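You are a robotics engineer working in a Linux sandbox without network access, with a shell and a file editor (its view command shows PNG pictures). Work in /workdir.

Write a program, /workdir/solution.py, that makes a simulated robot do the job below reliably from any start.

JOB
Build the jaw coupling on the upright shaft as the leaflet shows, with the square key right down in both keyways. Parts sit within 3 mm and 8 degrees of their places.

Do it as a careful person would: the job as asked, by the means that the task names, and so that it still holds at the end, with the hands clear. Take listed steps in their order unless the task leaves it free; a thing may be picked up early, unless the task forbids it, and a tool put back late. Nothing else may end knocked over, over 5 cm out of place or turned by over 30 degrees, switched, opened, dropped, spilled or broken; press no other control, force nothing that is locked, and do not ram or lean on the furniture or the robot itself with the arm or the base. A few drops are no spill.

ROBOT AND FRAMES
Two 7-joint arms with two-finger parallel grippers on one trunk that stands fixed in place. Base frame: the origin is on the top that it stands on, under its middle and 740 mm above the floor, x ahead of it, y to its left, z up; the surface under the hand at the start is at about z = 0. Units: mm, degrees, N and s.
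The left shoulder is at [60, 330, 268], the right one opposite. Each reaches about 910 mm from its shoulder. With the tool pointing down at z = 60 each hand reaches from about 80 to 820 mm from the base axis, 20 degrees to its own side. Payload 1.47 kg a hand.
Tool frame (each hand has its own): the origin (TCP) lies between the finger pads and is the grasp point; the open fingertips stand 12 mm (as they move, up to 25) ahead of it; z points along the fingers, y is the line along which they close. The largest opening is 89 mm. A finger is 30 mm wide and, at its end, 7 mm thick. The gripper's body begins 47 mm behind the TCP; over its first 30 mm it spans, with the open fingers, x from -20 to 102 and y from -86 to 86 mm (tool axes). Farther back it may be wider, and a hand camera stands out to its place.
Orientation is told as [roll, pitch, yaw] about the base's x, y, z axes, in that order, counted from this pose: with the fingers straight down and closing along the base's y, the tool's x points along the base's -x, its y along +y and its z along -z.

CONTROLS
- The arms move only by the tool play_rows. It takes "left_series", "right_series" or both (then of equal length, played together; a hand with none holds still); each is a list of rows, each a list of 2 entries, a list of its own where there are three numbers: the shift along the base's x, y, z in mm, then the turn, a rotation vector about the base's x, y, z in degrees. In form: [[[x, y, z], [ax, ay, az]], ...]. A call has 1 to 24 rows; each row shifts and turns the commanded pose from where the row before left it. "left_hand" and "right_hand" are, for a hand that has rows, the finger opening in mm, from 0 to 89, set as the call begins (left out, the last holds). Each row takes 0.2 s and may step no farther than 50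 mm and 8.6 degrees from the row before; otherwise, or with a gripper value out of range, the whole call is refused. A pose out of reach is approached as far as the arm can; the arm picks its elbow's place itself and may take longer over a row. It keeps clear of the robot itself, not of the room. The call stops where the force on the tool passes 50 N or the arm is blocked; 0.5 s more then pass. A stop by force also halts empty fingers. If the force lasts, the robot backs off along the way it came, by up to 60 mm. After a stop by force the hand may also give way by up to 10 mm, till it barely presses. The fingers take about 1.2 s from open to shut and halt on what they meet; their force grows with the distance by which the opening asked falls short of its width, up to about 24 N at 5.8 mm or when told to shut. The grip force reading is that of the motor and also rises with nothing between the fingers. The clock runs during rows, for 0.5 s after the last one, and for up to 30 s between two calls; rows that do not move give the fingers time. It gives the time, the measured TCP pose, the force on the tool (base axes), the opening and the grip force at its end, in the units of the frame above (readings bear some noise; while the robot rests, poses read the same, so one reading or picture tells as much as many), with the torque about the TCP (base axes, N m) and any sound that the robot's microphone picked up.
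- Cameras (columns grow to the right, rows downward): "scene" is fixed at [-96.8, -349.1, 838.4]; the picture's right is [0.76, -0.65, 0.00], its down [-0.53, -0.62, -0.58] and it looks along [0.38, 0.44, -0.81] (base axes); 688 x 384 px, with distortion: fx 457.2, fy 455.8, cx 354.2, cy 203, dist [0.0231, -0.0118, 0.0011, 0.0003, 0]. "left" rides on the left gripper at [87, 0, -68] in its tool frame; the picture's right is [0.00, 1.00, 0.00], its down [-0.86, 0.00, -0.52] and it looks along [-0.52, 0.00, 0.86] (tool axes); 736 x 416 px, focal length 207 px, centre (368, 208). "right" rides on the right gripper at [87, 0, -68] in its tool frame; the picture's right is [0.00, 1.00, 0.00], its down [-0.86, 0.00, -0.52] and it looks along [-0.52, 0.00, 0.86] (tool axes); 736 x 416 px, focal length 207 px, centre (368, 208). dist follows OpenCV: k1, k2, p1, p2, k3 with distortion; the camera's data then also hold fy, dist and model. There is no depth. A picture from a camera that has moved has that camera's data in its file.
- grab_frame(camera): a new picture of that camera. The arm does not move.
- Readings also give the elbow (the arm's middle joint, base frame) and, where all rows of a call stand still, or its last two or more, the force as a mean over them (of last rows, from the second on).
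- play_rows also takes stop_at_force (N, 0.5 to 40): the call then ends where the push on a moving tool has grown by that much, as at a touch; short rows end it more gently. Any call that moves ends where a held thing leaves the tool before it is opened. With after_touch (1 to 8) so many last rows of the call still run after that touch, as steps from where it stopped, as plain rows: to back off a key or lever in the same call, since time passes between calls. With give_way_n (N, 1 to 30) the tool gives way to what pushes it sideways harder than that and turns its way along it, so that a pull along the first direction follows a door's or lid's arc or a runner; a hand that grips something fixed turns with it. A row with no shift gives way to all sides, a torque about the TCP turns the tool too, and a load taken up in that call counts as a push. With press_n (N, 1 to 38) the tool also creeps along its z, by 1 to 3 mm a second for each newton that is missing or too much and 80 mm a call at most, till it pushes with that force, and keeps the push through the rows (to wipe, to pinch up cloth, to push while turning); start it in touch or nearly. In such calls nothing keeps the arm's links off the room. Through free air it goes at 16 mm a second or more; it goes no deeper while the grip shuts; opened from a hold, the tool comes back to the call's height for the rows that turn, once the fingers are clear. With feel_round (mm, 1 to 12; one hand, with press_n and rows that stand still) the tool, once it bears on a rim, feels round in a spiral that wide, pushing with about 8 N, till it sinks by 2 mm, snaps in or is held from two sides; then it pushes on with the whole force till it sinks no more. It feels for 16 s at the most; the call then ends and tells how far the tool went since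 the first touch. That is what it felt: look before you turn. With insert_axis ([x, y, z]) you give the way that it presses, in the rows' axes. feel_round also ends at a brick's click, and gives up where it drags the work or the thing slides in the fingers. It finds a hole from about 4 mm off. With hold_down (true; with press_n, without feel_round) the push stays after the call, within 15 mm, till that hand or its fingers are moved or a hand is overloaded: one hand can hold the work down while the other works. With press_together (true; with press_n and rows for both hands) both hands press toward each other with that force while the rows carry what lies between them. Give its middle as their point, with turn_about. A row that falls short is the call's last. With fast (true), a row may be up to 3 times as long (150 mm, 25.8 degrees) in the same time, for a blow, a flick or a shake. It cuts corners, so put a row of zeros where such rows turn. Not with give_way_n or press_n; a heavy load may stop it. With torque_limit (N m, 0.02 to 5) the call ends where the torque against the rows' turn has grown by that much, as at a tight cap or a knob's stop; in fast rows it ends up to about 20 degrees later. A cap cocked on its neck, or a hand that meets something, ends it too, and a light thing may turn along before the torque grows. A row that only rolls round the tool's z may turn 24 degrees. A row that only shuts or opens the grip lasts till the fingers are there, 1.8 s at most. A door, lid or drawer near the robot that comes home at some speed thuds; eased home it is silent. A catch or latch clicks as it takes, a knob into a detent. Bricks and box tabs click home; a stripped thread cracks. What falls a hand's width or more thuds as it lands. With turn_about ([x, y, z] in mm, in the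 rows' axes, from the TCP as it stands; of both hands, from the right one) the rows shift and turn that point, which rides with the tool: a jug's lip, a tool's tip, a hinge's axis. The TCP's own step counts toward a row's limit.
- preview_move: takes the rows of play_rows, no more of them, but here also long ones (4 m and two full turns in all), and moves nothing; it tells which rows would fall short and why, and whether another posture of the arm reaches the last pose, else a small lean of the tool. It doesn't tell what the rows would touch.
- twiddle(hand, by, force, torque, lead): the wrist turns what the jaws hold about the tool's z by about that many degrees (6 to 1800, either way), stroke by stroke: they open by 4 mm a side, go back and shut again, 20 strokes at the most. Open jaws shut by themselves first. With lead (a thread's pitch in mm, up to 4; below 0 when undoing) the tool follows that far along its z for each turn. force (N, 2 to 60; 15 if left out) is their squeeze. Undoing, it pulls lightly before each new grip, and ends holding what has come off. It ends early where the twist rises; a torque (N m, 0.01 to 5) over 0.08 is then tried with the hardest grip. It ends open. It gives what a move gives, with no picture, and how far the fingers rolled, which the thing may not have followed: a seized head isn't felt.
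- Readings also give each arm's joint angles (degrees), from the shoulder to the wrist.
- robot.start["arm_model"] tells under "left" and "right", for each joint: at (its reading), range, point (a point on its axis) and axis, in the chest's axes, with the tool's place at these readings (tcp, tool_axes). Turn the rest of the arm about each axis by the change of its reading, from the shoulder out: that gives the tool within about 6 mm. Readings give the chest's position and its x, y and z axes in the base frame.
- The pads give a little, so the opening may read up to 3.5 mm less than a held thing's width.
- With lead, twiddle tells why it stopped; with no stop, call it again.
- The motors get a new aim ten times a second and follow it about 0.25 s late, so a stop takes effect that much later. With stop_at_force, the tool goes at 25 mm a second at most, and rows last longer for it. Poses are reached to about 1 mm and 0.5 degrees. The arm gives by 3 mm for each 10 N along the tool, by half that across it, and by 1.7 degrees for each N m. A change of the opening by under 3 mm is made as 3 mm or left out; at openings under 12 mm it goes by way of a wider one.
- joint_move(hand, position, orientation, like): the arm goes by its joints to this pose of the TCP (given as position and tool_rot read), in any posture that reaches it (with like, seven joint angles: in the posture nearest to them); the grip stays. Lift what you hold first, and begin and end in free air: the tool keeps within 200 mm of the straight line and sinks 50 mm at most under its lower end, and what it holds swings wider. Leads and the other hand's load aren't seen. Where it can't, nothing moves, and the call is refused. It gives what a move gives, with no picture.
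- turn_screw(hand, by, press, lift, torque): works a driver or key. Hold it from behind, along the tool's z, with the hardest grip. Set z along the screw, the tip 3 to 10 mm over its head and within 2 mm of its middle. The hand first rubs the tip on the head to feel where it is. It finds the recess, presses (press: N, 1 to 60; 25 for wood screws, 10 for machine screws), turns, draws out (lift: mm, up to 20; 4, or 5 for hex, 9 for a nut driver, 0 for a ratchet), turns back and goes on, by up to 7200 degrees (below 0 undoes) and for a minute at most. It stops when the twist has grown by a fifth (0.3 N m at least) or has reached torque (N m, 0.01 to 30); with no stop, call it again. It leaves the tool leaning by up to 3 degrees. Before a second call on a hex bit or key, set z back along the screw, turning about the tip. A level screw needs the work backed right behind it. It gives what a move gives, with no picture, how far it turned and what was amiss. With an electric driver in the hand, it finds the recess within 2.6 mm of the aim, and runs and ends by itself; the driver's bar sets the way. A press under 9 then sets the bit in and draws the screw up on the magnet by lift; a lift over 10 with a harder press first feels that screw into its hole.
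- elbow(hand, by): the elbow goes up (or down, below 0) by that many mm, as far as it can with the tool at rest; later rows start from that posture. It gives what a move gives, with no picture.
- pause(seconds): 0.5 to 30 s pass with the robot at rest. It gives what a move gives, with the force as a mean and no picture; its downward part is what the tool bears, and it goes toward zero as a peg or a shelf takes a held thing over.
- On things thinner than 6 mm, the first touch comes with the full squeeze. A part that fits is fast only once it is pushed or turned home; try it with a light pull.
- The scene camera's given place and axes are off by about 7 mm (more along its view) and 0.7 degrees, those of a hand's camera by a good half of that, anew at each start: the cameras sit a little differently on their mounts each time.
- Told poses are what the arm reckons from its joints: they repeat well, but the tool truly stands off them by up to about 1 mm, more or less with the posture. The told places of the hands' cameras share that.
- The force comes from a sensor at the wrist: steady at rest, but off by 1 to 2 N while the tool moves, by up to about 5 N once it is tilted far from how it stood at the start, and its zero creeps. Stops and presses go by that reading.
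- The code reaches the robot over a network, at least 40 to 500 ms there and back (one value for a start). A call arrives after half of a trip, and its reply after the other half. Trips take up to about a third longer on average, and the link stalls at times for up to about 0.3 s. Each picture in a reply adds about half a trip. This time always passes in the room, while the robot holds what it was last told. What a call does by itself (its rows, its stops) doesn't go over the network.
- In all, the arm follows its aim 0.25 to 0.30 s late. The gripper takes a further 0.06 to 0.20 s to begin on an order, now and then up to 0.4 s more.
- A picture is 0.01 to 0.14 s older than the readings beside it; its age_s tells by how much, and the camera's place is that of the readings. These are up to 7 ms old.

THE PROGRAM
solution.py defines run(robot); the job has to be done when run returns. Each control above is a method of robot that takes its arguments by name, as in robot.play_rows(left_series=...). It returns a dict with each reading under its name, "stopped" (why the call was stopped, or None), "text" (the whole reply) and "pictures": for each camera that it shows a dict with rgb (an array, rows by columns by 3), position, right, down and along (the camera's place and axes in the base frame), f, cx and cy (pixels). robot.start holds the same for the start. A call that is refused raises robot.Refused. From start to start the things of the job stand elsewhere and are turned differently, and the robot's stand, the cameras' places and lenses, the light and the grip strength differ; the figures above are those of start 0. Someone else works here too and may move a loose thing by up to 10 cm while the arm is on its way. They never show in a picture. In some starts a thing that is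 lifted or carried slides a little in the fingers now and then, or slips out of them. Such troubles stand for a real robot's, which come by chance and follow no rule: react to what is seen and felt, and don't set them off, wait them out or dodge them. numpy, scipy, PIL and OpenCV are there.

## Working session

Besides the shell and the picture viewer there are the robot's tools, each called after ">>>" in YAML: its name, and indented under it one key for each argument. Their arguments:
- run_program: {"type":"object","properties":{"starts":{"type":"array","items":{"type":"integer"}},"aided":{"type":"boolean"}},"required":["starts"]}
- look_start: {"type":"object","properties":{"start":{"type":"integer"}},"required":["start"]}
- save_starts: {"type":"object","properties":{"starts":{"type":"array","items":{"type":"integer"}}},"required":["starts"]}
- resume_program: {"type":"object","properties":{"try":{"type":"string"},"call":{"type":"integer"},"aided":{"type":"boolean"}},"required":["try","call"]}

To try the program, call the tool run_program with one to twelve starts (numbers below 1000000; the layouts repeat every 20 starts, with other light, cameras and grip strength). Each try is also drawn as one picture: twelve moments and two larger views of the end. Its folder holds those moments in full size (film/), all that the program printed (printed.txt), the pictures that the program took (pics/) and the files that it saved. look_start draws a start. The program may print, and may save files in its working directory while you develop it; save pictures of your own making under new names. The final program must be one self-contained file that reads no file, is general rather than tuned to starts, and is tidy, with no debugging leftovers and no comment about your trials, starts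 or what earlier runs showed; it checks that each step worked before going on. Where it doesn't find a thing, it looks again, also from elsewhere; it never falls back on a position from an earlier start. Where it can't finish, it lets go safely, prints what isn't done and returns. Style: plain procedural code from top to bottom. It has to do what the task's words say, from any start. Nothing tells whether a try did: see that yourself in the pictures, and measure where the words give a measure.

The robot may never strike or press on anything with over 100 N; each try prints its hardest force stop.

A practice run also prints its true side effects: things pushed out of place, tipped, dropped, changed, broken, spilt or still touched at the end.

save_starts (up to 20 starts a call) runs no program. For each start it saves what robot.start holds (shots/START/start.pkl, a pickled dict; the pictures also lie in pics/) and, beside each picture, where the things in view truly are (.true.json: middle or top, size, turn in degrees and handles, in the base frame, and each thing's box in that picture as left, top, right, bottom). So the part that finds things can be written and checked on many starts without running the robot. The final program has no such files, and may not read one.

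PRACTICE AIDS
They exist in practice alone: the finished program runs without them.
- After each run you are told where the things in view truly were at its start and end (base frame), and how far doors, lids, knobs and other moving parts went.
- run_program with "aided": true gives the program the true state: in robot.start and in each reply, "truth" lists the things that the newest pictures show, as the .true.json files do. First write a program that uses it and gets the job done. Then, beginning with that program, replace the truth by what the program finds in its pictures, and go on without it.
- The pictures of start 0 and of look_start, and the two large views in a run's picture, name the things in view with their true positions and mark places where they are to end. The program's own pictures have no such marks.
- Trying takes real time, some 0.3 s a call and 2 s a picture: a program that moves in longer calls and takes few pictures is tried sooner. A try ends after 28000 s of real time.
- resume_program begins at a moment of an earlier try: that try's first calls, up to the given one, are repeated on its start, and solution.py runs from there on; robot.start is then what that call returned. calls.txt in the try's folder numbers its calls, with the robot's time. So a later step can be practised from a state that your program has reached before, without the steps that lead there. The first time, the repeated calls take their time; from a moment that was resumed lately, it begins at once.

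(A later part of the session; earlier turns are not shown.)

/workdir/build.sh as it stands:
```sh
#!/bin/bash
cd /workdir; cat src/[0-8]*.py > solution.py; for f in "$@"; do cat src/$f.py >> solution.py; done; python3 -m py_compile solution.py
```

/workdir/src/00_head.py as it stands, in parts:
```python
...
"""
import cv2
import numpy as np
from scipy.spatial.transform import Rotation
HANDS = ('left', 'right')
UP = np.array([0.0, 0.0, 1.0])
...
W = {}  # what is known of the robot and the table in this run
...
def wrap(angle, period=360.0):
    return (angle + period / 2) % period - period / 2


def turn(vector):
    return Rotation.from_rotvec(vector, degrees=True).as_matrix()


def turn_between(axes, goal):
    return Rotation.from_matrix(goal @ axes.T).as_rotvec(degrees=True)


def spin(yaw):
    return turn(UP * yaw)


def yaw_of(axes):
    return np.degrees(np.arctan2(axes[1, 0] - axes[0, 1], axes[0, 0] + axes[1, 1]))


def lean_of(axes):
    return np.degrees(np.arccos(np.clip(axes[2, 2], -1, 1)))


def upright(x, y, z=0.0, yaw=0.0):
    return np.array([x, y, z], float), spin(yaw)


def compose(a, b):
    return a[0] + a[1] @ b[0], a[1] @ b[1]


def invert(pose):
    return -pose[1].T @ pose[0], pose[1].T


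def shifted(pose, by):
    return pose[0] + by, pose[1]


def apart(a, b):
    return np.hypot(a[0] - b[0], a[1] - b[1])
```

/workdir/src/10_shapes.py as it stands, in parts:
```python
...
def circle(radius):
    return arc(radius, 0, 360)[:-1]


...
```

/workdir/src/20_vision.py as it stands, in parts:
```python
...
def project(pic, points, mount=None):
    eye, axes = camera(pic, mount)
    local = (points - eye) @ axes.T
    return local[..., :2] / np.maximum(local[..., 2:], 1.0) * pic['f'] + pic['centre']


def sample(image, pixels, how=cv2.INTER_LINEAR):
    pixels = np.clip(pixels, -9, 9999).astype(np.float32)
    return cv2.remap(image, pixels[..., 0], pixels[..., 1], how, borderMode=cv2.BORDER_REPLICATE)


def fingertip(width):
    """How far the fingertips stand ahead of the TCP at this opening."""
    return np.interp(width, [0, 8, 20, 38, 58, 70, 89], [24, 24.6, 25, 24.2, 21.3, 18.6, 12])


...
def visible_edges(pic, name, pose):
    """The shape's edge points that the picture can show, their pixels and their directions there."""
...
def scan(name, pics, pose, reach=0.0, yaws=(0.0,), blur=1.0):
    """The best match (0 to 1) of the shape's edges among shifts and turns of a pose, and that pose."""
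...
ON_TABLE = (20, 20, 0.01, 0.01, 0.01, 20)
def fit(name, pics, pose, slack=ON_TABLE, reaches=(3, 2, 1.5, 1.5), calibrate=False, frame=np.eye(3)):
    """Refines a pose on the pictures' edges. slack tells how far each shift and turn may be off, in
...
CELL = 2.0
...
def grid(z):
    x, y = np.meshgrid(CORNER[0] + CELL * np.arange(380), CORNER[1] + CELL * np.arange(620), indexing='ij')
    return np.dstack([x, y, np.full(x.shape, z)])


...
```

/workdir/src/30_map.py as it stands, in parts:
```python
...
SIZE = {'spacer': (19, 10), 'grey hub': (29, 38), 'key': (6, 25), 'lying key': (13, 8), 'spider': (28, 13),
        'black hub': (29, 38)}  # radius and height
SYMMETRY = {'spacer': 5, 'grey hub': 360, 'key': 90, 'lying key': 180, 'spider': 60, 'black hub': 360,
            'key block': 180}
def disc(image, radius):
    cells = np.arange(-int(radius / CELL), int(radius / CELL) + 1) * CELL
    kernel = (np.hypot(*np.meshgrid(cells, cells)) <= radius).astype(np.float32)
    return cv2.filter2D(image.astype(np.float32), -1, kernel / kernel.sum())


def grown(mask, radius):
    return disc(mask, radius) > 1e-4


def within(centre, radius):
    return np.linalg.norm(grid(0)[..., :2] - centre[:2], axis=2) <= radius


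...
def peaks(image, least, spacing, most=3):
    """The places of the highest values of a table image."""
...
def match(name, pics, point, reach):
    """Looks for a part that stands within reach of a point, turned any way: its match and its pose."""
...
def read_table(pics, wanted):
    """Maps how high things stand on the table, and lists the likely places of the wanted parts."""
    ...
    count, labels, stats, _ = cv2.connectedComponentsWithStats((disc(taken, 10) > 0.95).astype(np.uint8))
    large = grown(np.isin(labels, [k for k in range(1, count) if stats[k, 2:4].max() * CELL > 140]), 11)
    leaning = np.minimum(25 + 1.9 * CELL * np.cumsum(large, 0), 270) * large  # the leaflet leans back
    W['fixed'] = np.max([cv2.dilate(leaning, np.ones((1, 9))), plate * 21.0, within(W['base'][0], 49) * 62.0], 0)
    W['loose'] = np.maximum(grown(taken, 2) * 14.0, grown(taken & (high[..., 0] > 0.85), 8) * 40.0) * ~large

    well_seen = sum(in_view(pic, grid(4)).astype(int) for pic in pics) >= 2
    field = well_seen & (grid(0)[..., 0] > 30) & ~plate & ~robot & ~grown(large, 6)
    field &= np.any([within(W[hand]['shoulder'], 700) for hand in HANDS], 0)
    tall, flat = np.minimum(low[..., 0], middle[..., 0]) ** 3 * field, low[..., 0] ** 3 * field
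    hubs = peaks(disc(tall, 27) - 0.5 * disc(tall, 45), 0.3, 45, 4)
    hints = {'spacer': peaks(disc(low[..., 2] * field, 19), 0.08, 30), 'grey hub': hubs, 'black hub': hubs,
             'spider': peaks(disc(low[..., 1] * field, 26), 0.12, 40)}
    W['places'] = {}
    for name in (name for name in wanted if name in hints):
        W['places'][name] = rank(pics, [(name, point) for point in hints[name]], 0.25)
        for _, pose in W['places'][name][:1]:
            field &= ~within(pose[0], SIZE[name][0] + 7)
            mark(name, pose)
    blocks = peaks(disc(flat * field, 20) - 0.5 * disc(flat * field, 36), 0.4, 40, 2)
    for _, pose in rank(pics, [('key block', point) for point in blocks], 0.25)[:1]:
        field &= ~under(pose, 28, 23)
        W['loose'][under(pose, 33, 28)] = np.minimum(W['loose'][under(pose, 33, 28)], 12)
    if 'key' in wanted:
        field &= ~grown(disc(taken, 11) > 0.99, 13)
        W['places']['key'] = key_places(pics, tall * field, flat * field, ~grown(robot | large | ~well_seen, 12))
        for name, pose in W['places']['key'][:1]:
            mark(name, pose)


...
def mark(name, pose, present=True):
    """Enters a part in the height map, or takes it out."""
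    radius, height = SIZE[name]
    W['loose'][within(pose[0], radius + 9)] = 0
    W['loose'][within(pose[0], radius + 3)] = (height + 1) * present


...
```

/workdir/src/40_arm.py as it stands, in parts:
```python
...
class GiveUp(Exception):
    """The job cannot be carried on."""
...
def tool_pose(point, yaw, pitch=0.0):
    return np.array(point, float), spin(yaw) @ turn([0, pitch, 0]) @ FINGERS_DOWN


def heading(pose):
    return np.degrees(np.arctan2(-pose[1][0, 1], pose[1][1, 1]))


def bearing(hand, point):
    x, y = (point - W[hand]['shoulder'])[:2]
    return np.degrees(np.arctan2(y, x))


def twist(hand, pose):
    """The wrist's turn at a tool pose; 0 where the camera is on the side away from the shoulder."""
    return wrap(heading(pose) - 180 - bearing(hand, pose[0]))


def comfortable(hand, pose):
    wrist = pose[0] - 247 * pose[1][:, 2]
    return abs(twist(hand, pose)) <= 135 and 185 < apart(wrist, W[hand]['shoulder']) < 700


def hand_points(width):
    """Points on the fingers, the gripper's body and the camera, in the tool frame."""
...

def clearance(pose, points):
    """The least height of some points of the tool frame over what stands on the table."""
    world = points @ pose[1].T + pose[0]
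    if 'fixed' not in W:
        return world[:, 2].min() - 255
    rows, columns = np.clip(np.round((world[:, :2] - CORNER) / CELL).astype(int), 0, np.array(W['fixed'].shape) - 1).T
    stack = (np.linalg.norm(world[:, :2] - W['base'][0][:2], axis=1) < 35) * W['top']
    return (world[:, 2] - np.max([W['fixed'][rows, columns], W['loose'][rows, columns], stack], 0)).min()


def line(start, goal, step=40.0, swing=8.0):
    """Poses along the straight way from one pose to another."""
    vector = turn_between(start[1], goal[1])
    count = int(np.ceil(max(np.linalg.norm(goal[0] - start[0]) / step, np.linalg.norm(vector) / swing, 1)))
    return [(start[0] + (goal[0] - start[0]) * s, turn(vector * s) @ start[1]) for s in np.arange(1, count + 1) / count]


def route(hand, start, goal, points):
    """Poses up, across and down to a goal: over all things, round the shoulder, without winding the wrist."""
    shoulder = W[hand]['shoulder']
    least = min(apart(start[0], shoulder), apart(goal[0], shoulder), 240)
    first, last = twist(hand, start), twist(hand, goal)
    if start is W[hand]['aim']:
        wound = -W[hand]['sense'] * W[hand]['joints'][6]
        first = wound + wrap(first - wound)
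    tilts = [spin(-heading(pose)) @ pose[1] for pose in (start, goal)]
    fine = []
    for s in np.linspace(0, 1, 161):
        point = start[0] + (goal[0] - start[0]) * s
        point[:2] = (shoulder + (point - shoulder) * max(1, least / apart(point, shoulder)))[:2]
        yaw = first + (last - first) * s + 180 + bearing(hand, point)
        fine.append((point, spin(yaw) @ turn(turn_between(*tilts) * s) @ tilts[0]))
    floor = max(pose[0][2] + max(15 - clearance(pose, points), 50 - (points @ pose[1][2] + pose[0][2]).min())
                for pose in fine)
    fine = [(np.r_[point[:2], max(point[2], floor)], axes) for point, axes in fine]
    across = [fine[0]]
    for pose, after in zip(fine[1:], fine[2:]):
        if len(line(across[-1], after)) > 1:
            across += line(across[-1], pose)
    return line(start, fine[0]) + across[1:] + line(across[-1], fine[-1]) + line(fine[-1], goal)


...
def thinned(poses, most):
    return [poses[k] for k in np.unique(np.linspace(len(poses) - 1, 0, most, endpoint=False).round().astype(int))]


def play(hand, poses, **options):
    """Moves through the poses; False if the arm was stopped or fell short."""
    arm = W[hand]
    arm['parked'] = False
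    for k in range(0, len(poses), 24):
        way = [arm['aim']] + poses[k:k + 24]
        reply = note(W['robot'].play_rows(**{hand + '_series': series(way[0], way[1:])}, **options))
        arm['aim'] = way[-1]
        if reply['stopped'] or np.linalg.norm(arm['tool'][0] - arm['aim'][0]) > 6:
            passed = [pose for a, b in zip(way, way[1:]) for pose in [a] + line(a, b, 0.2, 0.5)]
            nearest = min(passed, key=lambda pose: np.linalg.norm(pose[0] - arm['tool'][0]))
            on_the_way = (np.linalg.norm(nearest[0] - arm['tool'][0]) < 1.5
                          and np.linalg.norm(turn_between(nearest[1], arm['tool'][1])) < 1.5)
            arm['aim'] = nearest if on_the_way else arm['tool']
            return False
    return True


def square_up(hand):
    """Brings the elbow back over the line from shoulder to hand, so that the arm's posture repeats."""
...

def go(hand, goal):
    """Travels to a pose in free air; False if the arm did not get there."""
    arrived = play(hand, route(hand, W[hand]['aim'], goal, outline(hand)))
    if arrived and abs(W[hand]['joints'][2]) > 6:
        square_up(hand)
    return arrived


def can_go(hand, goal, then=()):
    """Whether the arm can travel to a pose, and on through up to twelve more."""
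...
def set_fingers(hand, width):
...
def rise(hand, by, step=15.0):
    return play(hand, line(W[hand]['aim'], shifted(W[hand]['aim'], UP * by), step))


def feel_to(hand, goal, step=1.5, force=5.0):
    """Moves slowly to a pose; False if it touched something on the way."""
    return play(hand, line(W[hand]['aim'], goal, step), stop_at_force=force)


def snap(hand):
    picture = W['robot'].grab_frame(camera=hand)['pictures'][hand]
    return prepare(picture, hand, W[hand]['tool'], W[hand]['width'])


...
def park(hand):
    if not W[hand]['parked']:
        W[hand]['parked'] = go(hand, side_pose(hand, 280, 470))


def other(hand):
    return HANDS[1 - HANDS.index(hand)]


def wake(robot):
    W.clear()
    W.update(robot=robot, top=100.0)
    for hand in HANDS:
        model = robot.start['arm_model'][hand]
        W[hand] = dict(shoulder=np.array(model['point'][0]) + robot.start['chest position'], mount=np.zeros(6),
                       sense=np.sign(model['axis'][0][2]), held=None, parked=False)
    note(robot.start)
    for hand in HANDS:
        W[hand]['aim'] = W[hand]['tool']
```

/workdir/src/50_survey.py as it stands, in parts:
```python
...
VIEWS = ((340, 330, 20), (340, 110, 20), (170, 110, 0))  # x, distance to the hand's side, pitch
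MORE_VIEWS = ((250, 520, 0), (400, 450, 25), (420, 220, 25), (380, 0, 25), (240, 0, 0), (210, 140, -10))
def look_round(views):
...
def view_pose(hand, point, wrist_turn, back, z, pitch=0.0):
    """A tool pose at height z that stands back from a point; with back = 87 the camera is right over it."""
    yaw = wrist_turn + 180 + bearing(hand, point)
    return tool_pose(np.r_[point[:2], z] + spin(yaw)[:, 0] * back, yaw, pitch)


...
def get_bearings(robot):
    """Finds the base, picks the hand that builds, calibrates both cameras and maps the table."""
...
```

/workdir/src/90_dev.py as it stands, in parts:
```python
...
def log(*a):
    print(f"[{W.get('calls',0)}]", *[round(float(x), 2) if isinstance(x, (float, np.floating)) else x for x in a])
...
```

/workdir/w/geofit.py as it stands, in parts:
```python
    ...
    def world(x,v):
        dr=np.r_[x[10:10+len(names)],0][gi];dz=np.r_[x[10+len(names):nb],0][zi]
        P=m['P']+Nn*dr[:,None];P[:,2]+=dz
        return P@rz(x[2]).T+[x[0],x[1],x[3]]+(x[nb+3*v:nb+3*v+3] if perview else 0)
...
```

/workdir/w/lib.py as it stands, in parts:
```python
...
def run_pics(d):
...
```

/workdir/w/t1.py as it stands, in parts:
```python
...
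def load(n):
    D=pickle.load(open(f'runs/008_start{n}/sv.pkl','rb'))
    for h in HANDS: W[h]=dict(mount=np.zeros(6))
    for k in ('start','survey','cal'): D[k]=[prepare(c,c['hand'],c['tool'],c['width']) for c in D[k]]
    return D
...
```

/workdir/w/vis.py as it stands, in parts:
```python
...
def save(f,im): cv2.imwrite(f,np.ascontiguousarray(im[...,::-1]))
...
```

```bash
cd /workdir && cp src/60_pick.py w/old_pick.py && cat > src/55_find.py <<'E'
# ---------------------------------------------------------------- finding a part

LEAST_MATCH = {'spacer': 0.35, 'grey hub': 0.28, 'key': 0.25, 'lying key': 0.28, 'spider': 0.35, 'black hub': 0.28}
LOOKS_LIKE = {'key': ('key', 'lying key'), 'grey hub': ('grey hub', 'black hub')}
SEAT = {'spacer': 62, 'grey hub': 72, 'key': 72, 'spider': 98, 'black hub': 99}  # height of the foot when built in
RIM = {'spacer': 97, 'grey hub': 97, 'key': 97.5, 'spider': 110, 'black hub': 111}  # ... and where it enters


def part_of(name):
    return 'key' if name == 'lying key' else name


def home(part, yaw=0.0):
    """A part's place in the coupling. Spider and black hub follow the turn of what lies under them."""
    yaw += W['jaw turn'] * (part in ('spider', 'black hub'))
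    return compose(W['base'], upright(12 * (part == 'key'), 0, SEAT[part], yaw))


def look_at(point, top):
    """Two near pictures of a place, from right above it and from aslant, as far as an arm can get there."""
    most = []
    for hand in (W['main'], other(W['main'])):
        pics = []
        for back, pitch in ((87, 0), (20, 0), (0, -20), (-40, -25)):
            poses = [view_pose(hand, point, wrist_turn, back, top + over, pitch) for over in (50, 90, 130)
                     for wrist_turn in (0, 45, -45, 90, -90, 130, -130)]
            poses = [pose for pose in poses if comfortable(hand, pose) and clearance(pose, hand_points(89)) > 15
                     and apart(pose[0], W[other(hand)]['shoulder']) > 240 and apart(pose[0], (0, 0)) > 110]
            for pose in poses[:3]:
                park(other(hand))
                if can_go(hand, pose) and go(hand, pose, 89):
                    pics.append(snap(hand))
                    break
            if len(pics) == 2:
                return pics
        most = max(most, pics, key=len)
    return most


def on_table(part):
    """The shape (for the key: standing or lying) and pose of a part on the table, and pictures that show it."""
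    for views in (None, VIEWS, VIEWS + MORE_VIEWS):
        if views:
            read_table(look_round(views), W['to do'])
        for name, guess in W['places'].get(part, [])[:3]:
            pics = look_at(guess[0], SIZE[name][1])
            if not pics:
                continue
            score, pose, name = max(((*match(name, pics, guess[0], 12), name) for name in LOOKS_LIKE.get(part, [part])),
                                    key=lambda t: t[0])
            log('find', name, score, pose[0][:2], yaw_of(pose[1]))
            if score > LEAST_MATCH[name] and part_of(name) == part:
                W['places'][part] = [(name, pose)]
                return name, pose, pics
    raise GiveUp(f'the {part} was not found')


def on_shaft(part, pics):
    """The pose of a part anywhere between its seat and the rim over it, or None if it is not there."""
    yaws = [0] if part == 'spacer' else np.arange(-12, 13, 3.0)
    rough = max((scan(part, pics, shifted(home(part), UP * up), 2.4, yaws)
                 for up in np.arange(0, RIM[part] - SEAT[part] + 2, 2.0)), key=lambda t: t[0])[1]
    pose = fit(part, pics, rough, (5, 5, 5, 2, 2, 5))
    score = scan(part, pics, pose)[0]
    log('shaft', part, score, pose[0] - home(part)[0], wrap(yaw_of(pose[1]) - yaw_of(W['base'][1]), SYMMETRY[part]), lean_of(pose[1]))
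    return pose if score > LEAST_MATCH[part] else None


def keyway_is_filled(pics):
    """Whether the keyway looks as bright as the shaft's end beside it, and not like a hole."""
    patch = np.array([[x, y, 25] for x in (-2, 0, 2) for y in (-2, 0, 2)]) + home('key')[0]
    shaft = patch - W['base'][1][:, 0] * 11
    key, steel = (np.array([sample(pic['rgb'], project(pic, points)[None]).mean() for pic in pics])
                  for points in (patch, shaft))
    log('keyway', key, steel)
    return np.mean(key / steel) > 0.75


E
cat > src/60_pick.py <<'E'
# ---------------------------------------------------------------- taking a part

# the width that the fingers close on, and the height of their tips over the part's foot
GRIP = {'spacer': (38, 1.5), 'grey hub': (58, 8), 'key': (8, 17.5), 'lying key': (8, 1.3), 'spider': (55.6, 5),
        'black hub': (58, 16)}
HOVER = 45.0


def grasp_pose(name, pose, yaw, pitch=0.0, edge=0.0, shift=0.0):
    """The tool pose that grips a part, yaw counted from the part's own. The point of the fingertips' edge that
    lies edge mm from their middle comes over the part's middle, or shift mm beside it."""
    width, height = GRIP[name]
    yaw += yaw_of(pose[1])
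    axes = tool_pose(pose[0], yaw, pitch)[1]
    point = pose[0] + UP * (height + (15 - abs(edge)) * abs(np.sin(np.radians(pitch)))) + spin(yaw)[:, 0] * shift
    return point - axes @ [edge, 0, fingertip(width)], axes


def opening(name):
    return GRIP[name][0] + 14


def fits(hand, name, pose):
    """Whether the hand, open or shut on the part, is clear of all else at this pose."""
    return comfortable(hand, pose) and all(clearance(pose, hand_points(width)) > 0.8
                                           for width in (GRIP[name][0], opening(name) + 3))


def choose(hand, name, pose, goals, styles=({},)):
    """The easiest way for a hand to take a part to one of some goal poses, or None."""
    ways = []
    for style in styles:
        for yaw in range(0, 360, {'key': 90, 'lying key': 180, 'spider': 60}.get(name, 15)):
            grasp = grasp_pose(name, pose, yaw, **style)
            if fits(hand, name, grasp):
                ends = [(compose(goal, compose(invert(pose), grasp)), goal) for goal in goals]
                ends = sorted(ends, key=lambda end: abs(twist(hand, end[0])))
                for release, goal in islice((end for end in ends if fits(hand, name, end[0])), 2):
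                    effort = twist(hand, grasp) ** 2 + twist(hand, release) ** 2 + 900 * abs(style.get('pitch', 0))
                    ways.append((effort, grasp, release, dict(hand=hand, yaw=yaw, style=style, goal=goal)))
    if ways:
        park(other(hand))
    for _, grasp, release, way in sorted(ways, key=lambda way: way[0])[:24]:
        over = shifted(grasp, UP * HOVER)
        onward = route(hand, over, shifted(release, UP * HOVER), hand_points(opening(name)))
        if can_go(hand, over, [grasp, over] + thinned(onward, 9) + [release]):
            return way
    return None


def take(way, name, pose, pics):
    """Picks a part up; False if it is no longer there or is not gripped as it should be."""
    hand = way['hand']
    pics = [pic for pic in pics if pic['hand'] == hand]
    slack = ON_TABLE if pose[0][2] < 5 else (5, 5, 5, 0.01, 0.01, 5)

    def grasp(over=0.0):
        return shifted(grasp_pose(name, pose, way['yaw'], **way['style']), UP * over)

    def look_again():
        pics.append(snap(hand))
        score, seen = scan(name, pics[-1:], pose, 3.6)
        log('again', score, seen[0] - pose[0], quiet=score > LEAST_MATCH[name] * 1.3 and apart(seen[0], pose[0]) < 2)
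        if score < 0.7 * LEAST_MATCH[name]:
            return None
        if apart(seen[0], pose[0]) > 2.5:
            del pics[:-1]
        return fit(name, pics, seen, slack)

    if not go(hand, grasp(HOVER), opening(name)):
        return False
    pose = look_again()
    if pose is None:
        return False
    arrived = feel_to(hand, [grasp(HOVER - 5), grasp(6)], 4.0) and feel_to(hand, [grasp()], 1.5)
    pose = look_again() if arrived else None
    if pose is not None:
        before = fit(name, pics[-1:], pose, slack)
        set_fingers(hand, 0)
        pic = snap(hand)
        after = fit(name, [pic], scan(name, [pic], before, 2.4, (-4, 0, 4))[1], slack)
        pose = (pose[0] + after[0] - before[0], after[1] @ before[1].T @ pose[1])
        W[hand].update(held=(name, compose(invert(pic['tool']), pose)), seen=in_hand(name, pic, after))
        log('took', hand[0], name, way['style'], W[hand]['width'], W[hand]['held'][1][0], scan(name, [pic], after)[0])
        if holding(hand):
            return rise(hand, 12, 4.0) and rise(hand, HOVER - 12) and holding(hand)
        let_go(hand)
    rise(hand, HOVER)
    return False


def in_hand(name, pic, pose):
    """Refines the pose of a held part on one picture, and gives it in the tool frame."""
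    tool = pic['tool']
    return compose(invert(tool), fit(name, [pic], pose, (1, 1, 6, 0.5, 2, 1), (2, 1.5, 1.5, 1.5), frame=tool[1]))


def check_grip(hand):
    """Looks at the held part and follows it if it has slid. False if it is lost or cannot be made out."""
    arm = W[hand]
    if not holding(hand):
        return False
    name, grip = arm['held']
    pic = snap(hand)
    before = compose(pic['tool'], arm['seen'])
    rough = max((scan(name, [pic], shifted(before, -UP * drop), 1.2) for drop in np.arange(-3, 15, 1.2)),
                key=lambda t: t[0])[1]
    tries = [in_hand(name, pic, start) for start in (before, rough)]
    scores = [scan(name, [pic], compose(pic['tool'], seen))[0] for seen in tries]
    seen = tries[int(scores[1] > scores[0] + 0.02)]
    log('grip', max(scores), seen[0] - arm['seen'][0], turn_between(arm['seen'][1], seen[1]))
    arm.update(held=(name, (grip[0] + seen[0] - arm['seen'][0], seen[1] @ arm['seen'][1].T @ grip[1])), seen=seen)
    return max(scores) > 0.6 * LEAST_MATCH[name]


def holding(hand):
    return W[hand]['held'] is not None and -4.5 < W[hand]['width'] - GRIP[W[hand]['held'][0]][0] < 2.5


def let_go(hand):
    set_fingers(hand, opening(W[hand]['held'][0]))
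    W[hand]['held'] = None


def bringing(hand, goal):
    """The tool pose that brings the held part to a pose. A slight lean of the tool is left out."""
    grip = W[hand]['held'][1]
    axes = goal[1] @ grip[1].T
    plumb = tool_pose(goal[0], heading((None, axes)))[1]
    if np.linalg.norm(turn_between(plumb, axes)) < 4:
        axes = plumb
    return goal[0] - axes @ grip[0], axes


# ---------------------------------------------------------------- moving a part about the table

LEANING = ({}, dict(pitch=-15, edge=8), dict(pitch=-25, edge=8))
BY_ITS_END = dict(pitch=60, edge=-15, shift=5.5)


def free_spots(hand, least_reach=270):
    """Bare places within easy reach of this hand and of the one that builds, the roomiest first."""
    room = cv2.distanceTransform((np.maximum(W['fixed'], W['loose']) == 0).astype(np.uint8), cv2.DIST_L2, 3) * CELL
    easy = (grid(0)[..., 0] > 130) & within(W['base'][0], 330)
    for arm in (hand, W['main']):
        easy &= within(W[arm]['shoulder'], 580) & ~within(W[arm]['shoulder'], least_reach if arm == hand else 270)
    return peaks(np.minimum(room, 120) * easy, 45, 55, 6)


def way_aside(name, pose):
    """A way to move a part to a free place from which the building hand can take it well."""
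    for hand in (W['main'], other(W['main'])):
        goals = [upright(*spot, yaw) for spot in free_spots(hand)[:2] for yaw in range(0, 360, 30)]
        if name == 'lying key':
            goals = [goal for spot in free_spots(W['main'], 420) for turn_off in (-20, 0, 20)
                     for goal in [upright(*spot, bearing(W['main'], spot) + 180 + turn_off)]
                     if fits(W['main'], name, grasp_pose(name, goal, 0, **BY_ITS_END))]
            goals += [compose(goal, upright(0, 0, 0, 180)) for goal in goals]
        way = choose(hand, name, pose, goals, LEANING)
        if way:
            return way
    return None


def way_to_stand(pose):
    """A way to stand the lying key on its end: the fingers take it leaning and swing it through a right angle."""
    for hand in (W['main'], other(W['main'])):
        goals = [compose(upright(*spot[:2], 12.5, yaw), compose((np.zeros(3), turn([0, tip, 0])), upright(0, 0, -4)))
                 for spot in free_spots(hand)[:3] for yaw in range(0, 360, 30) for tip in (-90, 90)]
        way = choose(hand, 'lying key', pose, goals, (BY_ITS_END,))
        if way:
            return way
    return None


def set_down(hand, goal):
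    """Carries the held part to a pose on the table and lets go when it stands there."""
    name = W[hand]['held'][0]
    if not go(hand, shifted(bringing(hand, goal), UP * 25)):
        return
    check_grip(hand)
    if holding(hand):
        feel_to(hand, [shifted(bringing(hand, goal), UP * over) for over in (20, 8)], 3.0)
        feel_to(hand, [shifted(bringing(hand, goal), -UP * 5)], 0.7, 3.0)
        log('set', name, compose(W[hand]['tool'], W[hand]['held'][1])[0] - goal[0])
        let_go(hand)
        rise(hand, 15, 3.0)
        rise(hand, HOVER - 15)
        middle = compose(goal, upright(0, 0, SIZE[name][1] / 2))[0]
        W['places'][part_of(name)] = [(part_of(name), upright(*middle[:2]))]
        mark(part_of(name), upright(*middle))


def empty_hand(hand, pose):
    """Puts down what the hand still holds: where it came from if that was the table, or at a free place."""
    for spot in [pose[0]] * int(pose[0][2] < 5) + free_spots(hand):
        if holding(hand):
            grip = W[hand]['held'][1]
            turns = [upright(*spot, yaw) for yaw in range(0, 360, 15)]
            turns = [goal for goal in turns if fits(hand, W[hand]['held'][0], compose(goal, invert(grip)))]
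            for goal in sorted(turns, key=lambda goal: abs(twist(hand, compose(goal, invert(grip)))))[:1]:
                set_down(hand, goal)
    if holding(hand):
        raise GiveUp(f'the {part_of(W[hand]["held"][0])} could not be put down')
    W[hand]['held'] = None


E
cat > src/70_build.py <<'E'
# ---------------------------------------------------------------- building

ORDER = ('spacer', 'grey hub', 'key', 'spider', 'black hub')
JAW_TOP = 110.0


def deepest(part):
    """How low the part's foot can go while it is held: key and spider until the fingertips are over the jaws."""
    return JAW_TOP + 1.5 - GRIP[part][1] if part in ('key', 'spider') else SEAT[part]


def foot_height(hand):
    return compose(W[hand]['tool'], W[hand]['held'][1])[0][2]


def rub_in(hand, part):
    """Rubs the held part on the rim in growing circles, turning it to and fro, till it sinks."""
    start = W[hand]['aim']
    for radius in (0.6, 1.2, 1.8, 2.5):
        for first in (0, 180):
            if not holding(hand) or foot_height(hand) < max(deepest(part) + 1.5, RIM[part] - 8):
                return
            level_start = np.r_[start[0][:2], W[hand]['aim'][0][2]]
            play(hand, [(level_start + spin(angle)[:, 0] * radius,
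                         spin(1.6 * radius * np.sin(np.radians(3 * angle))) @ start[1])
                        for angle in range(first, first + 180, 30)], press_n=8)
            log('rub', radius, foot_height(hand), W['last'][hand + '_contact_force'], W['last']['stopped'])


def insert(hand, part, goal):
    """Brings the held part over the shaft, feels it in and lets go. False if it did not go in."""
    def at(height):
        return bringing(hand, (np.r_[goal[0][:2], height], goal[1]))

    if not go(hand, at(RIM[part] + 20)):
        return False
    square_up(hand)
    for _ in range(3):
        if not check_grip(hand):
            return False
        feel_to(hand, [at(RIM[part] + 15), at(RIM[part] + 5)], 2.5)
        log('over', W[hand]['tool'][0] - W[hand]['aim'][0], quiet=apart(W[hand]['tool'][0], W[hand]['aim'][0]) < 0.5)
        feel_to(hand, [at(deepest(part) - 3)], 1.0, 7.0)
        log('down', foot_height(hand), W['last'][hand + '_contact_force'])
        if holding(hand) and foot_height(hand) > deepest(part) + 1.5:
            rub_in(hand, part)
            feel_to(hand, [shifted(W[hand]['aim'], UP * (deepest(part) - 3 - foot_height(hand)))], 1.0, 10.0)
            log('down', foot_height(hand), W['last'][hand + '_contact_force'])
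        if not holding(hand):
            return False
        if foot_height(hand) < max(deepest(part) + 1.5, RIM[part] - 8):
            let_go(hand)
            rise(hand, HOVER, 8.0)
            return True
        rise(hand, RIM[part] + 20 - foot_height(hand), 4.0)
    return False


def press_down(part):
    """Pushes the key (with one finger, between the jaws) or the spider (with the shut fingers) right down.
    False if the fingertip stays too high."""
    hand = W['main']
    width, aside, top = (45, 27.5, 98) if part == 'key' else (0, 0, 111)
    poses = [tool_pose(np.r_[home(part)[0][:2], top + fingertip(width)], yaw_of(W['base'][1]) + yaw) for yaw in (0, 180)]
    pose = min(poses, key=lambda pose: abs(twist(hand, pose)))
    pose = shifted(pose, -pose[1][:, 1] * aside)
    if not go(hand, shifted(pose, UP * 32), width):
        return False
    for force in (10.0, 28.0):
        feel_to(hand, [shifted(pose, -UP * 0.4 * force)], 1.5, force)
        proud = W[hand]['tool'][0][2] - pose[0][2]
        log('press', force, proud, W['last'][hand + '_contact_force'])
        if proud < 1.5:
            break
    rise(hand, HOVER, 8.0)
    return proud < 1.5


def inspect(part):
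    """Looks whether a part sits as it should. If not, also gives its pose and pictures if it is on the shaft."""
    pics = look_at(W['base'][0], RIM[part] + SIZE[part][1] * (part != 'key'))
    if not pics:
        raise GiveUp('the shaft cannot be seen')
    if part == 'key':
        if not (keyway_is_filled(pics) and press_down(part)):
            return False, None
        part = 'grey hub'
        return True, None
    pose = on_shaft(part, pics)
    if pose is None:
        return False, None
    off = wrap(yaw_of(pose[1]) - yaw_of(W['base'][1]), SYMMETRY[part])
    if abs(pose[0][2] - SEAT[part]) > 2 or apart(pose[0], W['base'][0]) > 2.5 or abs(off) > (1.5 if part == 'grey hub' else 7):
        return False, (part, pose, pics)
    W['jaw turn'] = off * (part != 'spacer')
    return True, None


def build(part):
    """Gets one part into its place, however often it has to be found and taken anew."""
    main, found = W['main'], None
    for _ in range(16):
        name, pose, pics = found or on_table(part)
        found = None
        mark(name, pose, False)
        homes = [shifted(home(part, yaw), UP * (deepest(part) - SEAT[part]))
                 for yaw in range(0, 360, max(15, SYMMETRY[part]))]
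        direct = choose(main, name, pose, homes) if name == part else None
        way = direct or (way_to_stand(pose) if name != part else None) or way_aside(name, pose)
        if way is None:
            raise GiveUp(f'neither hand can take the {part} where it is')
        taken = take(way, name, pose, pics)
        if taken and not direct:
            set_down(way['hand'], way['goal'])
        elif taken:
            insert(main, part, way['goal'])
        near_shaft = apart(W[way['hand']]['tool'][0], W['base'][0]) < 50 and not holding(way['hand'])
        empty_hand(way['hand'], pose)
        if near_shaft:
            if part in ('key', 'spider') and taken:
                press_down(part)
            seated, found = inspect(part)
            if seated:
                W['top'] = max(W['top'], SEAT[part] + SIZE[part][1])
                return
    raise GiveUp(f'the {part} would not go into its place')


def clear_hands():
    """Lowers what a hand may still hold till it rests on something, lets go, and takes both hands away."""
    for hand in HANDS:
        if holding(hand):
            feel_to(hand, [shifted(W[hand]['aim'], -UP * foot_height(hand))], 2.0)
            let_go(hand)
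            rise(hand, HOVER)
    for hand in HANDS:
        park(hand)


def run(robot):
    wake(robot)
    W.update({'to do': list(ORDER), 'jaw turn': 0.0})
    try:
        get_bearings(robot)
        for part in ORDER:
            build(part)
            W['to do'].remove(part)
        print('The coupling is built.')
    except (GiveUp, robot.Refused) as reason:
        print(f'Not done, as {reason}. Still to be built in: {", ".join(W["to do"])}.')
    clear_hands()
E
python3 - <<'E'
s=open('/workdir/src/00_head.py').read()
s=s.replace('import cv2\n','from itertools import islice\n\nimport cv2\n')
open('/workdir/src/00_head.py','w').write(s)
s=open('/workdir/src/40_arm.py').read()
s=s.replace("""    stack = (np.linalg.norm(world[:, :2] - W['base'][0][:2], axis=1) < 35) * W['top']
""","""    out = np.linalg.norm(world[:, :2] - W['base'][0][:2], axis=1)
    stack = np.maximum((out < 35) * W['top'], (out < 16) * 98.0)
""")
s=s.replace("top=100.0","top=62.0")
s=s.replace('''def go(hand, goal):
    """Travels to a pose in free air; False if the arm did not get there."""
''','''def go(hand, goal, width=None):
    """Travels to a pose in free air, with the fingers set to a width if one is given. False if it fell short."""
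    if width is not None and abs(W[hand]['width'] - width) > 2:
        set_fingers(hand, width)
''')
s=s.replace('''def feel_to(hand, goal, step=1.5, force=5.0):
    """Moves slowly to a pose; False if it touched something on the way."""
    return play(hand, line(W[hand]['aim'], goal, step), stop_at_force=force)
''','''def feel_to(hand, goals, step, force=6.0):
    """Moves slowly through some poses; False if it touched something on the way."""
    poses = [pose for start, goal in zip([W[hand]['aim']] + goals, goals) for pose in line(start, goal, step, 2.0)]
    return play(hand, poses, stop_at_force=force)
''')
s=s.replace("""        arm['aim'] = way[-1]
""","""        arm['aim'] = way[-1]
        if 'press_n' in options:
            arm['aim'] = (np.r_[way[-1][0][:2], arm['tool'][0][2]], way[-1][1])
""")
open('/workdir/src/40_arm.py','w').write(s)
s=open('/workdir/src/30_map.py').read()
s=s.replace("""    field &= np.any([within(W[hand]['shoulder'], 700) for hand in HANDS], 0)
""","""    field &= within(W['base'][0], 520)
""")
s=s.replace("""        field &= ~grown(disc(taken, 11) > 0.99, 13)
""","""        field &= ~grown(disc(taken, 11) > 0.99, 13) & within(W['base'][0], 400)
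""")
open('/workdir/src/30_map.py','w').write(s)
E
grep -n "go(hand, side_pose" src/50_survey.py
```

```text
12:            if go(hand, side_pose(hand, *view)):
```

```bash
cd /workdir && python3 - <<'E'
s=open('/workdir/src/70_build.py').read()
a=s.index('def inspect(part):');b=s.index('def build(part):')
s=s[:a]+'''def inspect(part):
    """Sees whether a part sits as it should. If it is on the shaft but does not, also tells how it was found."""
    down = part not in ('key', 'spider') or press_down(part)
    pics = look_at(W['base'][0], RIM[part] + SIZE[part][1] * (part != 'key'))
    if not pics:
        raise GiveUp('the shaft cannot be seen')
    if part == 'key' and not (keyway_is_filled(pics) and down):
        return False, None
    shown = 'grey hub' if part == 'key' else part
    pose = on_shaft(shown, pics)
    if pose is None:
        return False, None
    off = wrap(yaw_of(pose[1]) - yaw_of(W['base'][1]), SYMMETRY[shown])
    if part != 'key' and (abs(pose[0][2] - SEAT[part]) > 2 or apart(pose[0], W['base'][0]) > 2.5
                          or abs(off) > (1.5 if part == 'grey hub' else 7)):
        return False, (part, pose, pics)
    W['jaw turn'] = off
    return True, None


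'''+s[b:]
s=s.replace("""            if part in ('key', 'spider') and taken:
                press_down(part)
""","")
open('/workdir/src/70_build.py','w').write(s)
s=open('/workdir/src/40_arm.py').read()
s=s.replace('''def clearance(pose, points):
    """The least height of some points of the tool frame over what stands on the table."""''','''def clearance(pose, points, on_top=0.0):
    """The least height of some points of the tool frame over what stands on the table, with some room on top
    of the coupling.\"\"\"''')
s=s.replace("(out < 35) * W['top']","(out < 35) * (W['top'] + on_top)")
s=s.replace("15 - clearance(pose, points),","15 - clearance(pose, points, 40),")
open('/workdir/src/40_arm.py','w').write(s)
E
cat > src/90_dev.py <<'E'
import pickle, time
np.set_printoptions(precision=1, suppress=True, linewidth=200, legacy='1.25')
META = dict(pics=[], events=[])
def log(*a, quiet=False):
    def f(x):
        if isinstance(x, (float, np.floating)): return f'{x:.2f}' if abs(x) < 1 else f'{x:.1f}'
        if isinstance(x, (np.ndarray, list, tuple)):
            try: return '(' + ','.join(f'{v:.1f}'.replace('-0.0', '0').replace('0.0', '0') if abs(v) < 10 else f'{v:.0f}' for v in x) + ')'
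            except Exception: pass
        return str(x)
    text = f"{W.get('calls',0)} " + ' '.join(f(x) for x in a)
    META['events'].append(text)
    if VERBOSE and not quiet or a[0] == '!!': print(text)
VERBOSE = False
_snap = snap
def snap(hand):
    import inspect
    pic = _snap(hand)
    META['pics'].append(dict(hand=hand, tool=pic['tool'], width=pic['width'], position=pic['position'], sum=pic['rgb'].sum(dtype=float), tag=[f.function for f in inspect.stack()[1:4]], held=W[hand]['held'], seen=W[hand].get('seen'), call=W['calls']))
    return pic
class Counted:
    def __init__(s, r): s.r = r; s.start = r.start; s.Refused = r.Refused
    def __getattr__(s, k):
        def f(**a):
            W['calls'] = W.get('calls', 0) + 1
            r = getattr(s.r, k)(**a)
            if k not in ('preview_move', 'grab_frame'): W['last'] = r
            if k != 'preview_move' and ('fall short' in r['text'] or 'fell short' in r['text'] or (r.get('stopped') and ('left the tool' in r['stopped'] or 'stop_at_force' not in a and 'press_n' not in a))): log('!!', k, str(r.get('stopped'))[:40], [l[:120] for l in r['text'].split('\n') if 'short' in l], *[W[h]['tool'][0] for h in HANDS if h + '_series' in a], '->', *[r[h + '_position'] for h in HANDS if h + '_series' in a])
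            return r
        return f
def dump():
    META.update(mount={h: W[h]['mount'] for h in HANDS}, base=W.get('base'))
    pickle.dump(META, open('meta.pkl', 'wb'))
    open('log.txt', 'w').write('\n'.join(META['events']) + '\n')
    pickle.dump({k: v for k, v in W.items() if k not in ('robot', 'last')}, open('W.pkl', 'wb'))
_run = run
def run(robot):
    try: _run(Counted(robot))
    finally: dump()
E
./build.sh 90_dev
```

```text
(no output)
```

>>> run_program:
  starts: [80,82,84,88]

```text
start 80: the program ran to its end; ended at 433 s after 310 calls; force stops 0; side effects: none; picture: runs/012_start80/film.png
truly, at the start (base frame, mm): brass spacer middle [454.0, 42.0, 5.0], turned 77.0 degrees; grey jaw hub middle [283.0, 237.0, 19.0], turned 49.0 degrees; square key middle [456.0, 163.0, 13.0], turned 145.0 degrees; red spider middle [231.0, -211.0, 7.0], turned -164.0 degrees; black jaw hub middle [213.0, -101.0, 19.0], turned -114.0 degrees; key block middle [405.0, 250.0, 6.0], turned -90.0 degrees; leaflet middle [656.0, 44.0, 133.0], turned -95.0 degrees
truly, at the end (base frame, mm): grey jaw hub middle [335.0, 100.0, 91.0], turned -89.0 degrees; red spider middle [335.0, 100.0, 105.0], turned -150.0 degrees; black jaw hub middle [334.0, 100.0, 118.0], turned -90.0 degrees; key block middle [405.0, 250.0, 6.0], turned -90.0 degrees
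The coupling is built.

start 82: the program ran to its end; ended at 383 s after 241 calls; force stops 0; side effects: none; picture: runs/012_start82/film.png
truly, at the start (base frame, mm): brass spacer middle [328.0, 75.0, 5.0], turned 146.0 degrees; grey jaw hub middle [345.0, 226.0, 19.0], turned 67.0 degrees; square key middle [252.0, -13.0, 13.0], turned -145.0 degrees; red spider middle [438.0, -186.0, 7.0], turned -123.0 degrees; black jaw hub middle [343.0, -270.0, 19.0], turned 74.0 degrees; leaflet middle [621.0, -128.0, 133.0], turned -87.0 degrees; key block middle [405.0, 50.0, 6.0], turned -90.0 degrees
truly, at the end (base frame, mm): brass spacer middle [335.0, -100.0, 67.0], turned 120.0 degrees; grey jaw hub middle [335.0, -100.0, 91.0], turned -91.0 degrees; square key middle [323.0, -100.0, 85.0], turned 89.0 degrees; red spider middle [335.0, -100.0, 105.0], turned 29.0 degrees; black jaw hub middle [335.0, -100.0, 118.0], turned -92.0 degrees
The coupling is built.

start 84: the program ran to its end; ended at 432 s after 235 calls; force stops 0; side effects: none; picture: runs/012_start84/film.png
truly, at the start (base frame, mm): brass spacer middle [285.0, 122.0, 5.0], turned -95.0 degrees; grey jaw hub middle [211.0, 143.0, 19.0], turned -5.0 degrees; square key middle [492.0, 219.0, 13.0], turned 176.0 degrees; red spider middle [179.0, -152.0, 7.0], turned 102.0 degrees; black jaw hub middle [470.0, -233.0, 19.0], turned -60.0 degrees; key block middle [405.0, 150.0, 6.0], turned -90.0 degrees; leaflet middle [637.0, 57.0, 133.0], turned -96.0 degrees
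truly, at the end (base frame, mm): brass spacer middle [335.0, 0.0, 67.0], turned -95.0 degrees; grey jaw hub middle [335.0, 0.0, 91.0], turned -91.0 degrees; red spider middle [335.0, 0.0, 105.0], turned 90.0 degrees
The coupling is built.

start 88: the program ran to its end; ended at 470 s after 339 calls; force stops 0; side effects: none; picture: runs/012_start88/film.png
truly, at the start (base frame, mm): brass spacer middle [469.0, -68.0, 5.0], turned 78.0 degrees; grey jaw hub middle [315.0, 126.0, 19.0], turned 30.0 degrees; square key middle [500.0, 160.0, 13.0], turned -95.0 degrees; red spider middle [368.0, -161.0, 7.0], turned -136.0 degrees; black jaw hub middle [250.0, -114.0, 19.0], turned 97.0 degrees; key block middle [405.0, 150.0, 6.0], turned -90.0 degrees; leaflet middle [656.0, -67.0, 133.0], turned -84.0 degrees
truly, at the end (base frame, mm): brass spacer middle [335.0, 0.0, 67.0], turned 124.0 degrees; grey jaw hub middle [335.0, 0.0, 91.0], turned -99.0 degrees; square key middle [332.0, -3.0, 102.0], turned 71.0 degrees; red spider middle [335.0, 1.0, 112.0], turned -160.0 degrees; black jaw hub middle [250.0, -114.0, 19.0], turned 97.0 degrees; key block middle [405.0, 150.0, 6.0], turned -90.0 degrees
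Not done, as neither hand can take the spider where it is. Still to be built in: spider, black hub.
```

```bash
cd /workdir; cat runs/012_start88/log.txt; echo; cat runs/012_start80/log.txt
```

```text
51 find spacer 0.75 (469,-68) 0.50
55 again 0.81 (0,0,0)
58 again 0.58 (0,0,0)
61 took l spacer {} 38.0 (-0.5,0.9,25) 0.52
66 grip 0.55 (-0.2,-0.1,0.3) (0,0.5,0)
67 over (0.2,-0.3,-0.1)
69 down 61.9 (-0.3,0.2,-0.1)
78 shaft spacer 0.45 (0.2,-0.5,2.5) 0.87 1.6
82 again 0.39 (0,0,0)
85 again 0.32 (0,0,0)
88 took l spacer {} 37.6 (-1.1,0.6,27) 0.22
93 grip 0.59 (-0.7,0.3,1.1) (0,0.5,0)
94 over (-0.2,0,-0.3)
96 down 62.3 (-0.8,0.5,-0.1)
106 shaft spacer 0.46 (0.3,-0.2,2.2) 0.61 2.2
111 again 0.39 (0,0,0)
114 again 0.32 (0,0,0)
117 took l spacer {} 37.6 (1.4,0.8,24) 0.24
123 grip 0.60 (-1.6,-0.2,2.6) (0,0.9,0)
124 over (0,-0.2,0)
126 down 62.9 (-0.1,0.5,0.2)
136 shaft spacer 0.46 (0.4,-0.1,2.5) 0.74 2.7
141 again 0.37 (0,-1.2,0)
144 again 0.27 (0,0,0)
147 took l spacer {'pitch': -15, 'edge': 8} 37.6 (7.2,1.3,29) 0.19
152 grip 0.46 (1.0,-0.4,-0.6) (-0.6,-0.7,0.6)
154 set spacer (0.2,-0.5,0.9)
164 find spacer 0.75 (132,-17) 2.8
169 again 0.67 (0,0,0)
172 again 0.54 (-1.2,1.2,0)
175 took l spacer {} 37.6 (-0.4,1.1,25) 0.52
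181 grip 0.57 (-0.2,-0.7,0.6) (0.1,0.5,0)
182 over (0.2,0.4,0.2)
184 down 61.5 (-0.6,1.4,3.8)
194 shaft spacer 0.44 (0.2,-0.1,2.0) 0.72 2.2
200 find grey hub 0.54 (315,126) -60.1
205 again 0.51 (0,0,0)
208 again 0.52 (0,-1.2,0)
211 took l grey hub {} 58.0 (0.1,-0.5,29) 0.56
216 grip 0.52 (0.3,1.1,-0.2) (0.1,-0.1,0)
217 over (-0.3,0.5,-0.4)
219 down 72.1 (0.8,0,-3.2)
228 shaft grey hub 0.61 (-0.4,0.4,-0.4) 0.57 0.97
236 find key 0.39 (499,160) 84.6
242 again 0.52 (0,0,0)
245 again 0.50 (0,-1.2,0)
248 took l key {'pitch': -25, 'edge': 8} 8.0 (16,-0.7,43) 0.49
254 grip 0.30 (-0.1,1.4,0.6) (-0.1,-0.4,0.2)
256 set key (0.4,0.1,-0.7)
266 find key 0.44 (132,-17) 5.1
270 again 0.31 (0,0,0)
273 again 0.43 (0,1.2,0)
276 took l key {} 8.0 (0.2,1.2,42) 0.10
282 grip 0.43 (1.5,0.2,15) (0.1,-0.1,0)
283 over (0.3,-0.5,0.3)
284 down 90.7 (0.7,0.2,-0.9)
290 press 10.0 6.3 (0.1,0.9,0.9)
291 press 28.0 -3.2 (1.9,-5.8,11)
299 keyway (254,76) (220,82)
299 shaft grey hub 0.55 (0,0.6,-0.1) -9.3 0.30
306 find spider 0.78 (368,-161) 14.2
310 again 0.67 (0,0,0)
313 again 0.57 (0,0,0)
316 took l spider {} 55.6 (-0.5,0.5,26) 0.59
321 grip 0.58 (-0.1,0.1,0.3) (0.1,-0.1,0)
322 over (0.2,0.2,-0.1)
323 down 107.9 (0.1,0.5,-0.2)
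328 press 10.0 8.7 (0,-0.1,0.4)
329 press 28.0 8.6 (0.3,-0.3,-0.2)
337 shaft spider 0.73 (0.1,0.2,6.9) -9.6 4.5

55 find spacer 0.76 (455,42) -5.1
59 again 0.67 (0,0,0)
62 again 0.56 (0,0,0)
65 took l spacer {} 37.6 (-0.4,0.7,26) 0.59
70 grip 0.60 (-0.2,-0.2,0.5) (0,-0.4,0)
71 over (0.4,0,-0.1)
73 down 61.7 (-0.4,0.1,0.4)
82 shaft spacer 0.49 (0.2,-0.1,1.3) -0.27 1.6
90 find grey hub 0.54 (284,237) -41.4
95 again 0.44 (0,0,0)
98 again 0.53 (-1.2,0,0)
101 took l grey hub {} 58.0 (-0.3,0.9,29) 0.50
107 grip 0.53 (0.9,-1.6,3.9) (-0.1,0.4,-2.6)
108 over (-0.3,-0.1,0)
110 down 71.7 (-1.1,0.6,2.0)
120 shaft grey hub 0.58 (-0.8,0,-1.5) 2.4 0.71
124 again 0.47 (0,1.2,0)
127 again 0.49 (-1.2,1.2,0)
130 took l grey hub {} 58.0 (0.3,1.1,28) 0.51
135 grip 0.44 (0.1,-0.3,-0.1) (0.3,-0.3,0.1)
136 over (-0.1,0.5,-0.4)
138 down 72.5 (-0.6,0.2,-2.3)
147 shaft grey hub 0.59 (-0.5,0.4,-1.7) 0.65 0.27
155 find key 0.23 (456,162) 58.5
161 find key 0.24 (456,163) 52.4
168 find lying key 0.26 (340,160) -0.45
195 find key 0.22 (456,162) 57.5
202 find key 0.40 (456,162) 64.6
206 again 0.35 (0,0,0)
209 again 0.18 (0,0,0)
212 took l key {} 8.0 (1.0,1.8,42) 0.00
218 grip 0.27 (-0.1,-1.3,-0.1) (0.1,-0.5,0)
219 over (0,0.3,-0.4)
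220 down 96.6 (-0.5,0.6,0.7)
221 rub 0.60 85.3 (1.4,1.3,4.7) None
222 down 89.0 (2.3,0.3,-0.2)
227 press 10.0 -0.19 (-1.8,-0.2,2.9)
235 keyway (240,86) (240,102)
235 shaft grey hub 0.58 (-1.3,0.2,-1.0) 0.84 1.2
242 find spider 0.70 (231,-211) 45.3
246 again 0.66 (0,0,0)
249 again 0.62 (0,0,0)
252 took l spider {} 55.5 (0.2,-0.1,27) 0.62
258 grip 0.60 (-0.3,0.2,0.5) (0.1,0,-0.1)
259 over (0,-0.2,-0.3)
260 down 107.3 (-1.1,0.9,0.8)
266 press 10.0 0.00 (-0.7,0.4,0.6)
274 shaft spider 0.77 (-0.4,0.4,-0.6) 0.43 1.5
281 find black hub 0.54 (214,-102) 156.3
285 again 0.62 (0,0,0)
288 again 0.53 (0,0,0)
291 took l black hub {} 58.0 (0.9,0.2,37) 0.46
297 grip 0.56 (-0.1,0.1,-0.4) (0.2,0.5,-0.2)
298 over (-0.4,0.4,0)
299 down 99.4 (-0.6,0.5,-2.1)
308 shaft black hub 0.65 (-2.2,-0.5,1.5) 2.8 2.7
```

```bash
cd /workdir && cat >> w/lib.py <<'E'

def load_run(d):
    """pictures with the meta data of the run (held, seen, call)"""
    meta=pickle.load(open(d+'/meta.pkl','rb'));P=run_pics(d);out=[]
    for p in P:
        for m in meta['pics']:
            if m['hand']==p['hand'] and np.abs(m['position']-p['position']).max()<0.06 and abs(m['sum']-p['rgb'].sum(dtype=float))<1:
                p.update(held=m.get('held'),seen=m.get('seen'),call=m['call']);out.append(p);break
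    return out
def crop(pic,point,r=40,k=5,name=None,pose=None,label='',g=True):
    u,v=np.round(project(pic,np.array(point,float))).astype(int)
    im=cv2.warpAffine(pic['rgb'].astype(np.uint8),np.array([[k,0,k*(r-u)],[0,k,k*(r-v)]],float),(2*r*k,2*r*k),flags=cv2.INTER_CUBIC)
    im=(255*(im/255.)**0.55).astype(np.uint8) if g else im
    if name:
        for a,b in (visible_edges(pic,name,pose)[1]-[u-r,v-r])*k: cv2.circle(im,(int(a*16),int(b*16)),12,(255,255,0),-1,cv2.LINE_AA,4)
    cv2.putText(im,f"{pic.get('call')} {label}",(5,20),0,.6,(255,255,0),2)
    return im
E
cat > w/k3.py <<'E'
exec(open('w/lib.py').read())
ims=[]
for d,a,b,key in (('012_start88',258,300,(132,-17)),('012_start80',196,236,(456,162))):
    P=load_run('runs/'+d)
    for p in P:
        if a<=p['call']<=b:
            pt=np.r_[key,12] if apart(p['tool'][0],W['base'][0])>110 else W['base'][0]+[-12,0,100]
            if 'check_grip' in p['tag']: pt=p['tool'][0]+p['tool'][1]@[0,0,30]
            ims.append(crop(p,pt,label=p['tag'][0]))
save('w/a.png',mosaic(ims,4))
E
python3 w/k3.py
```

```text
(no output)
```

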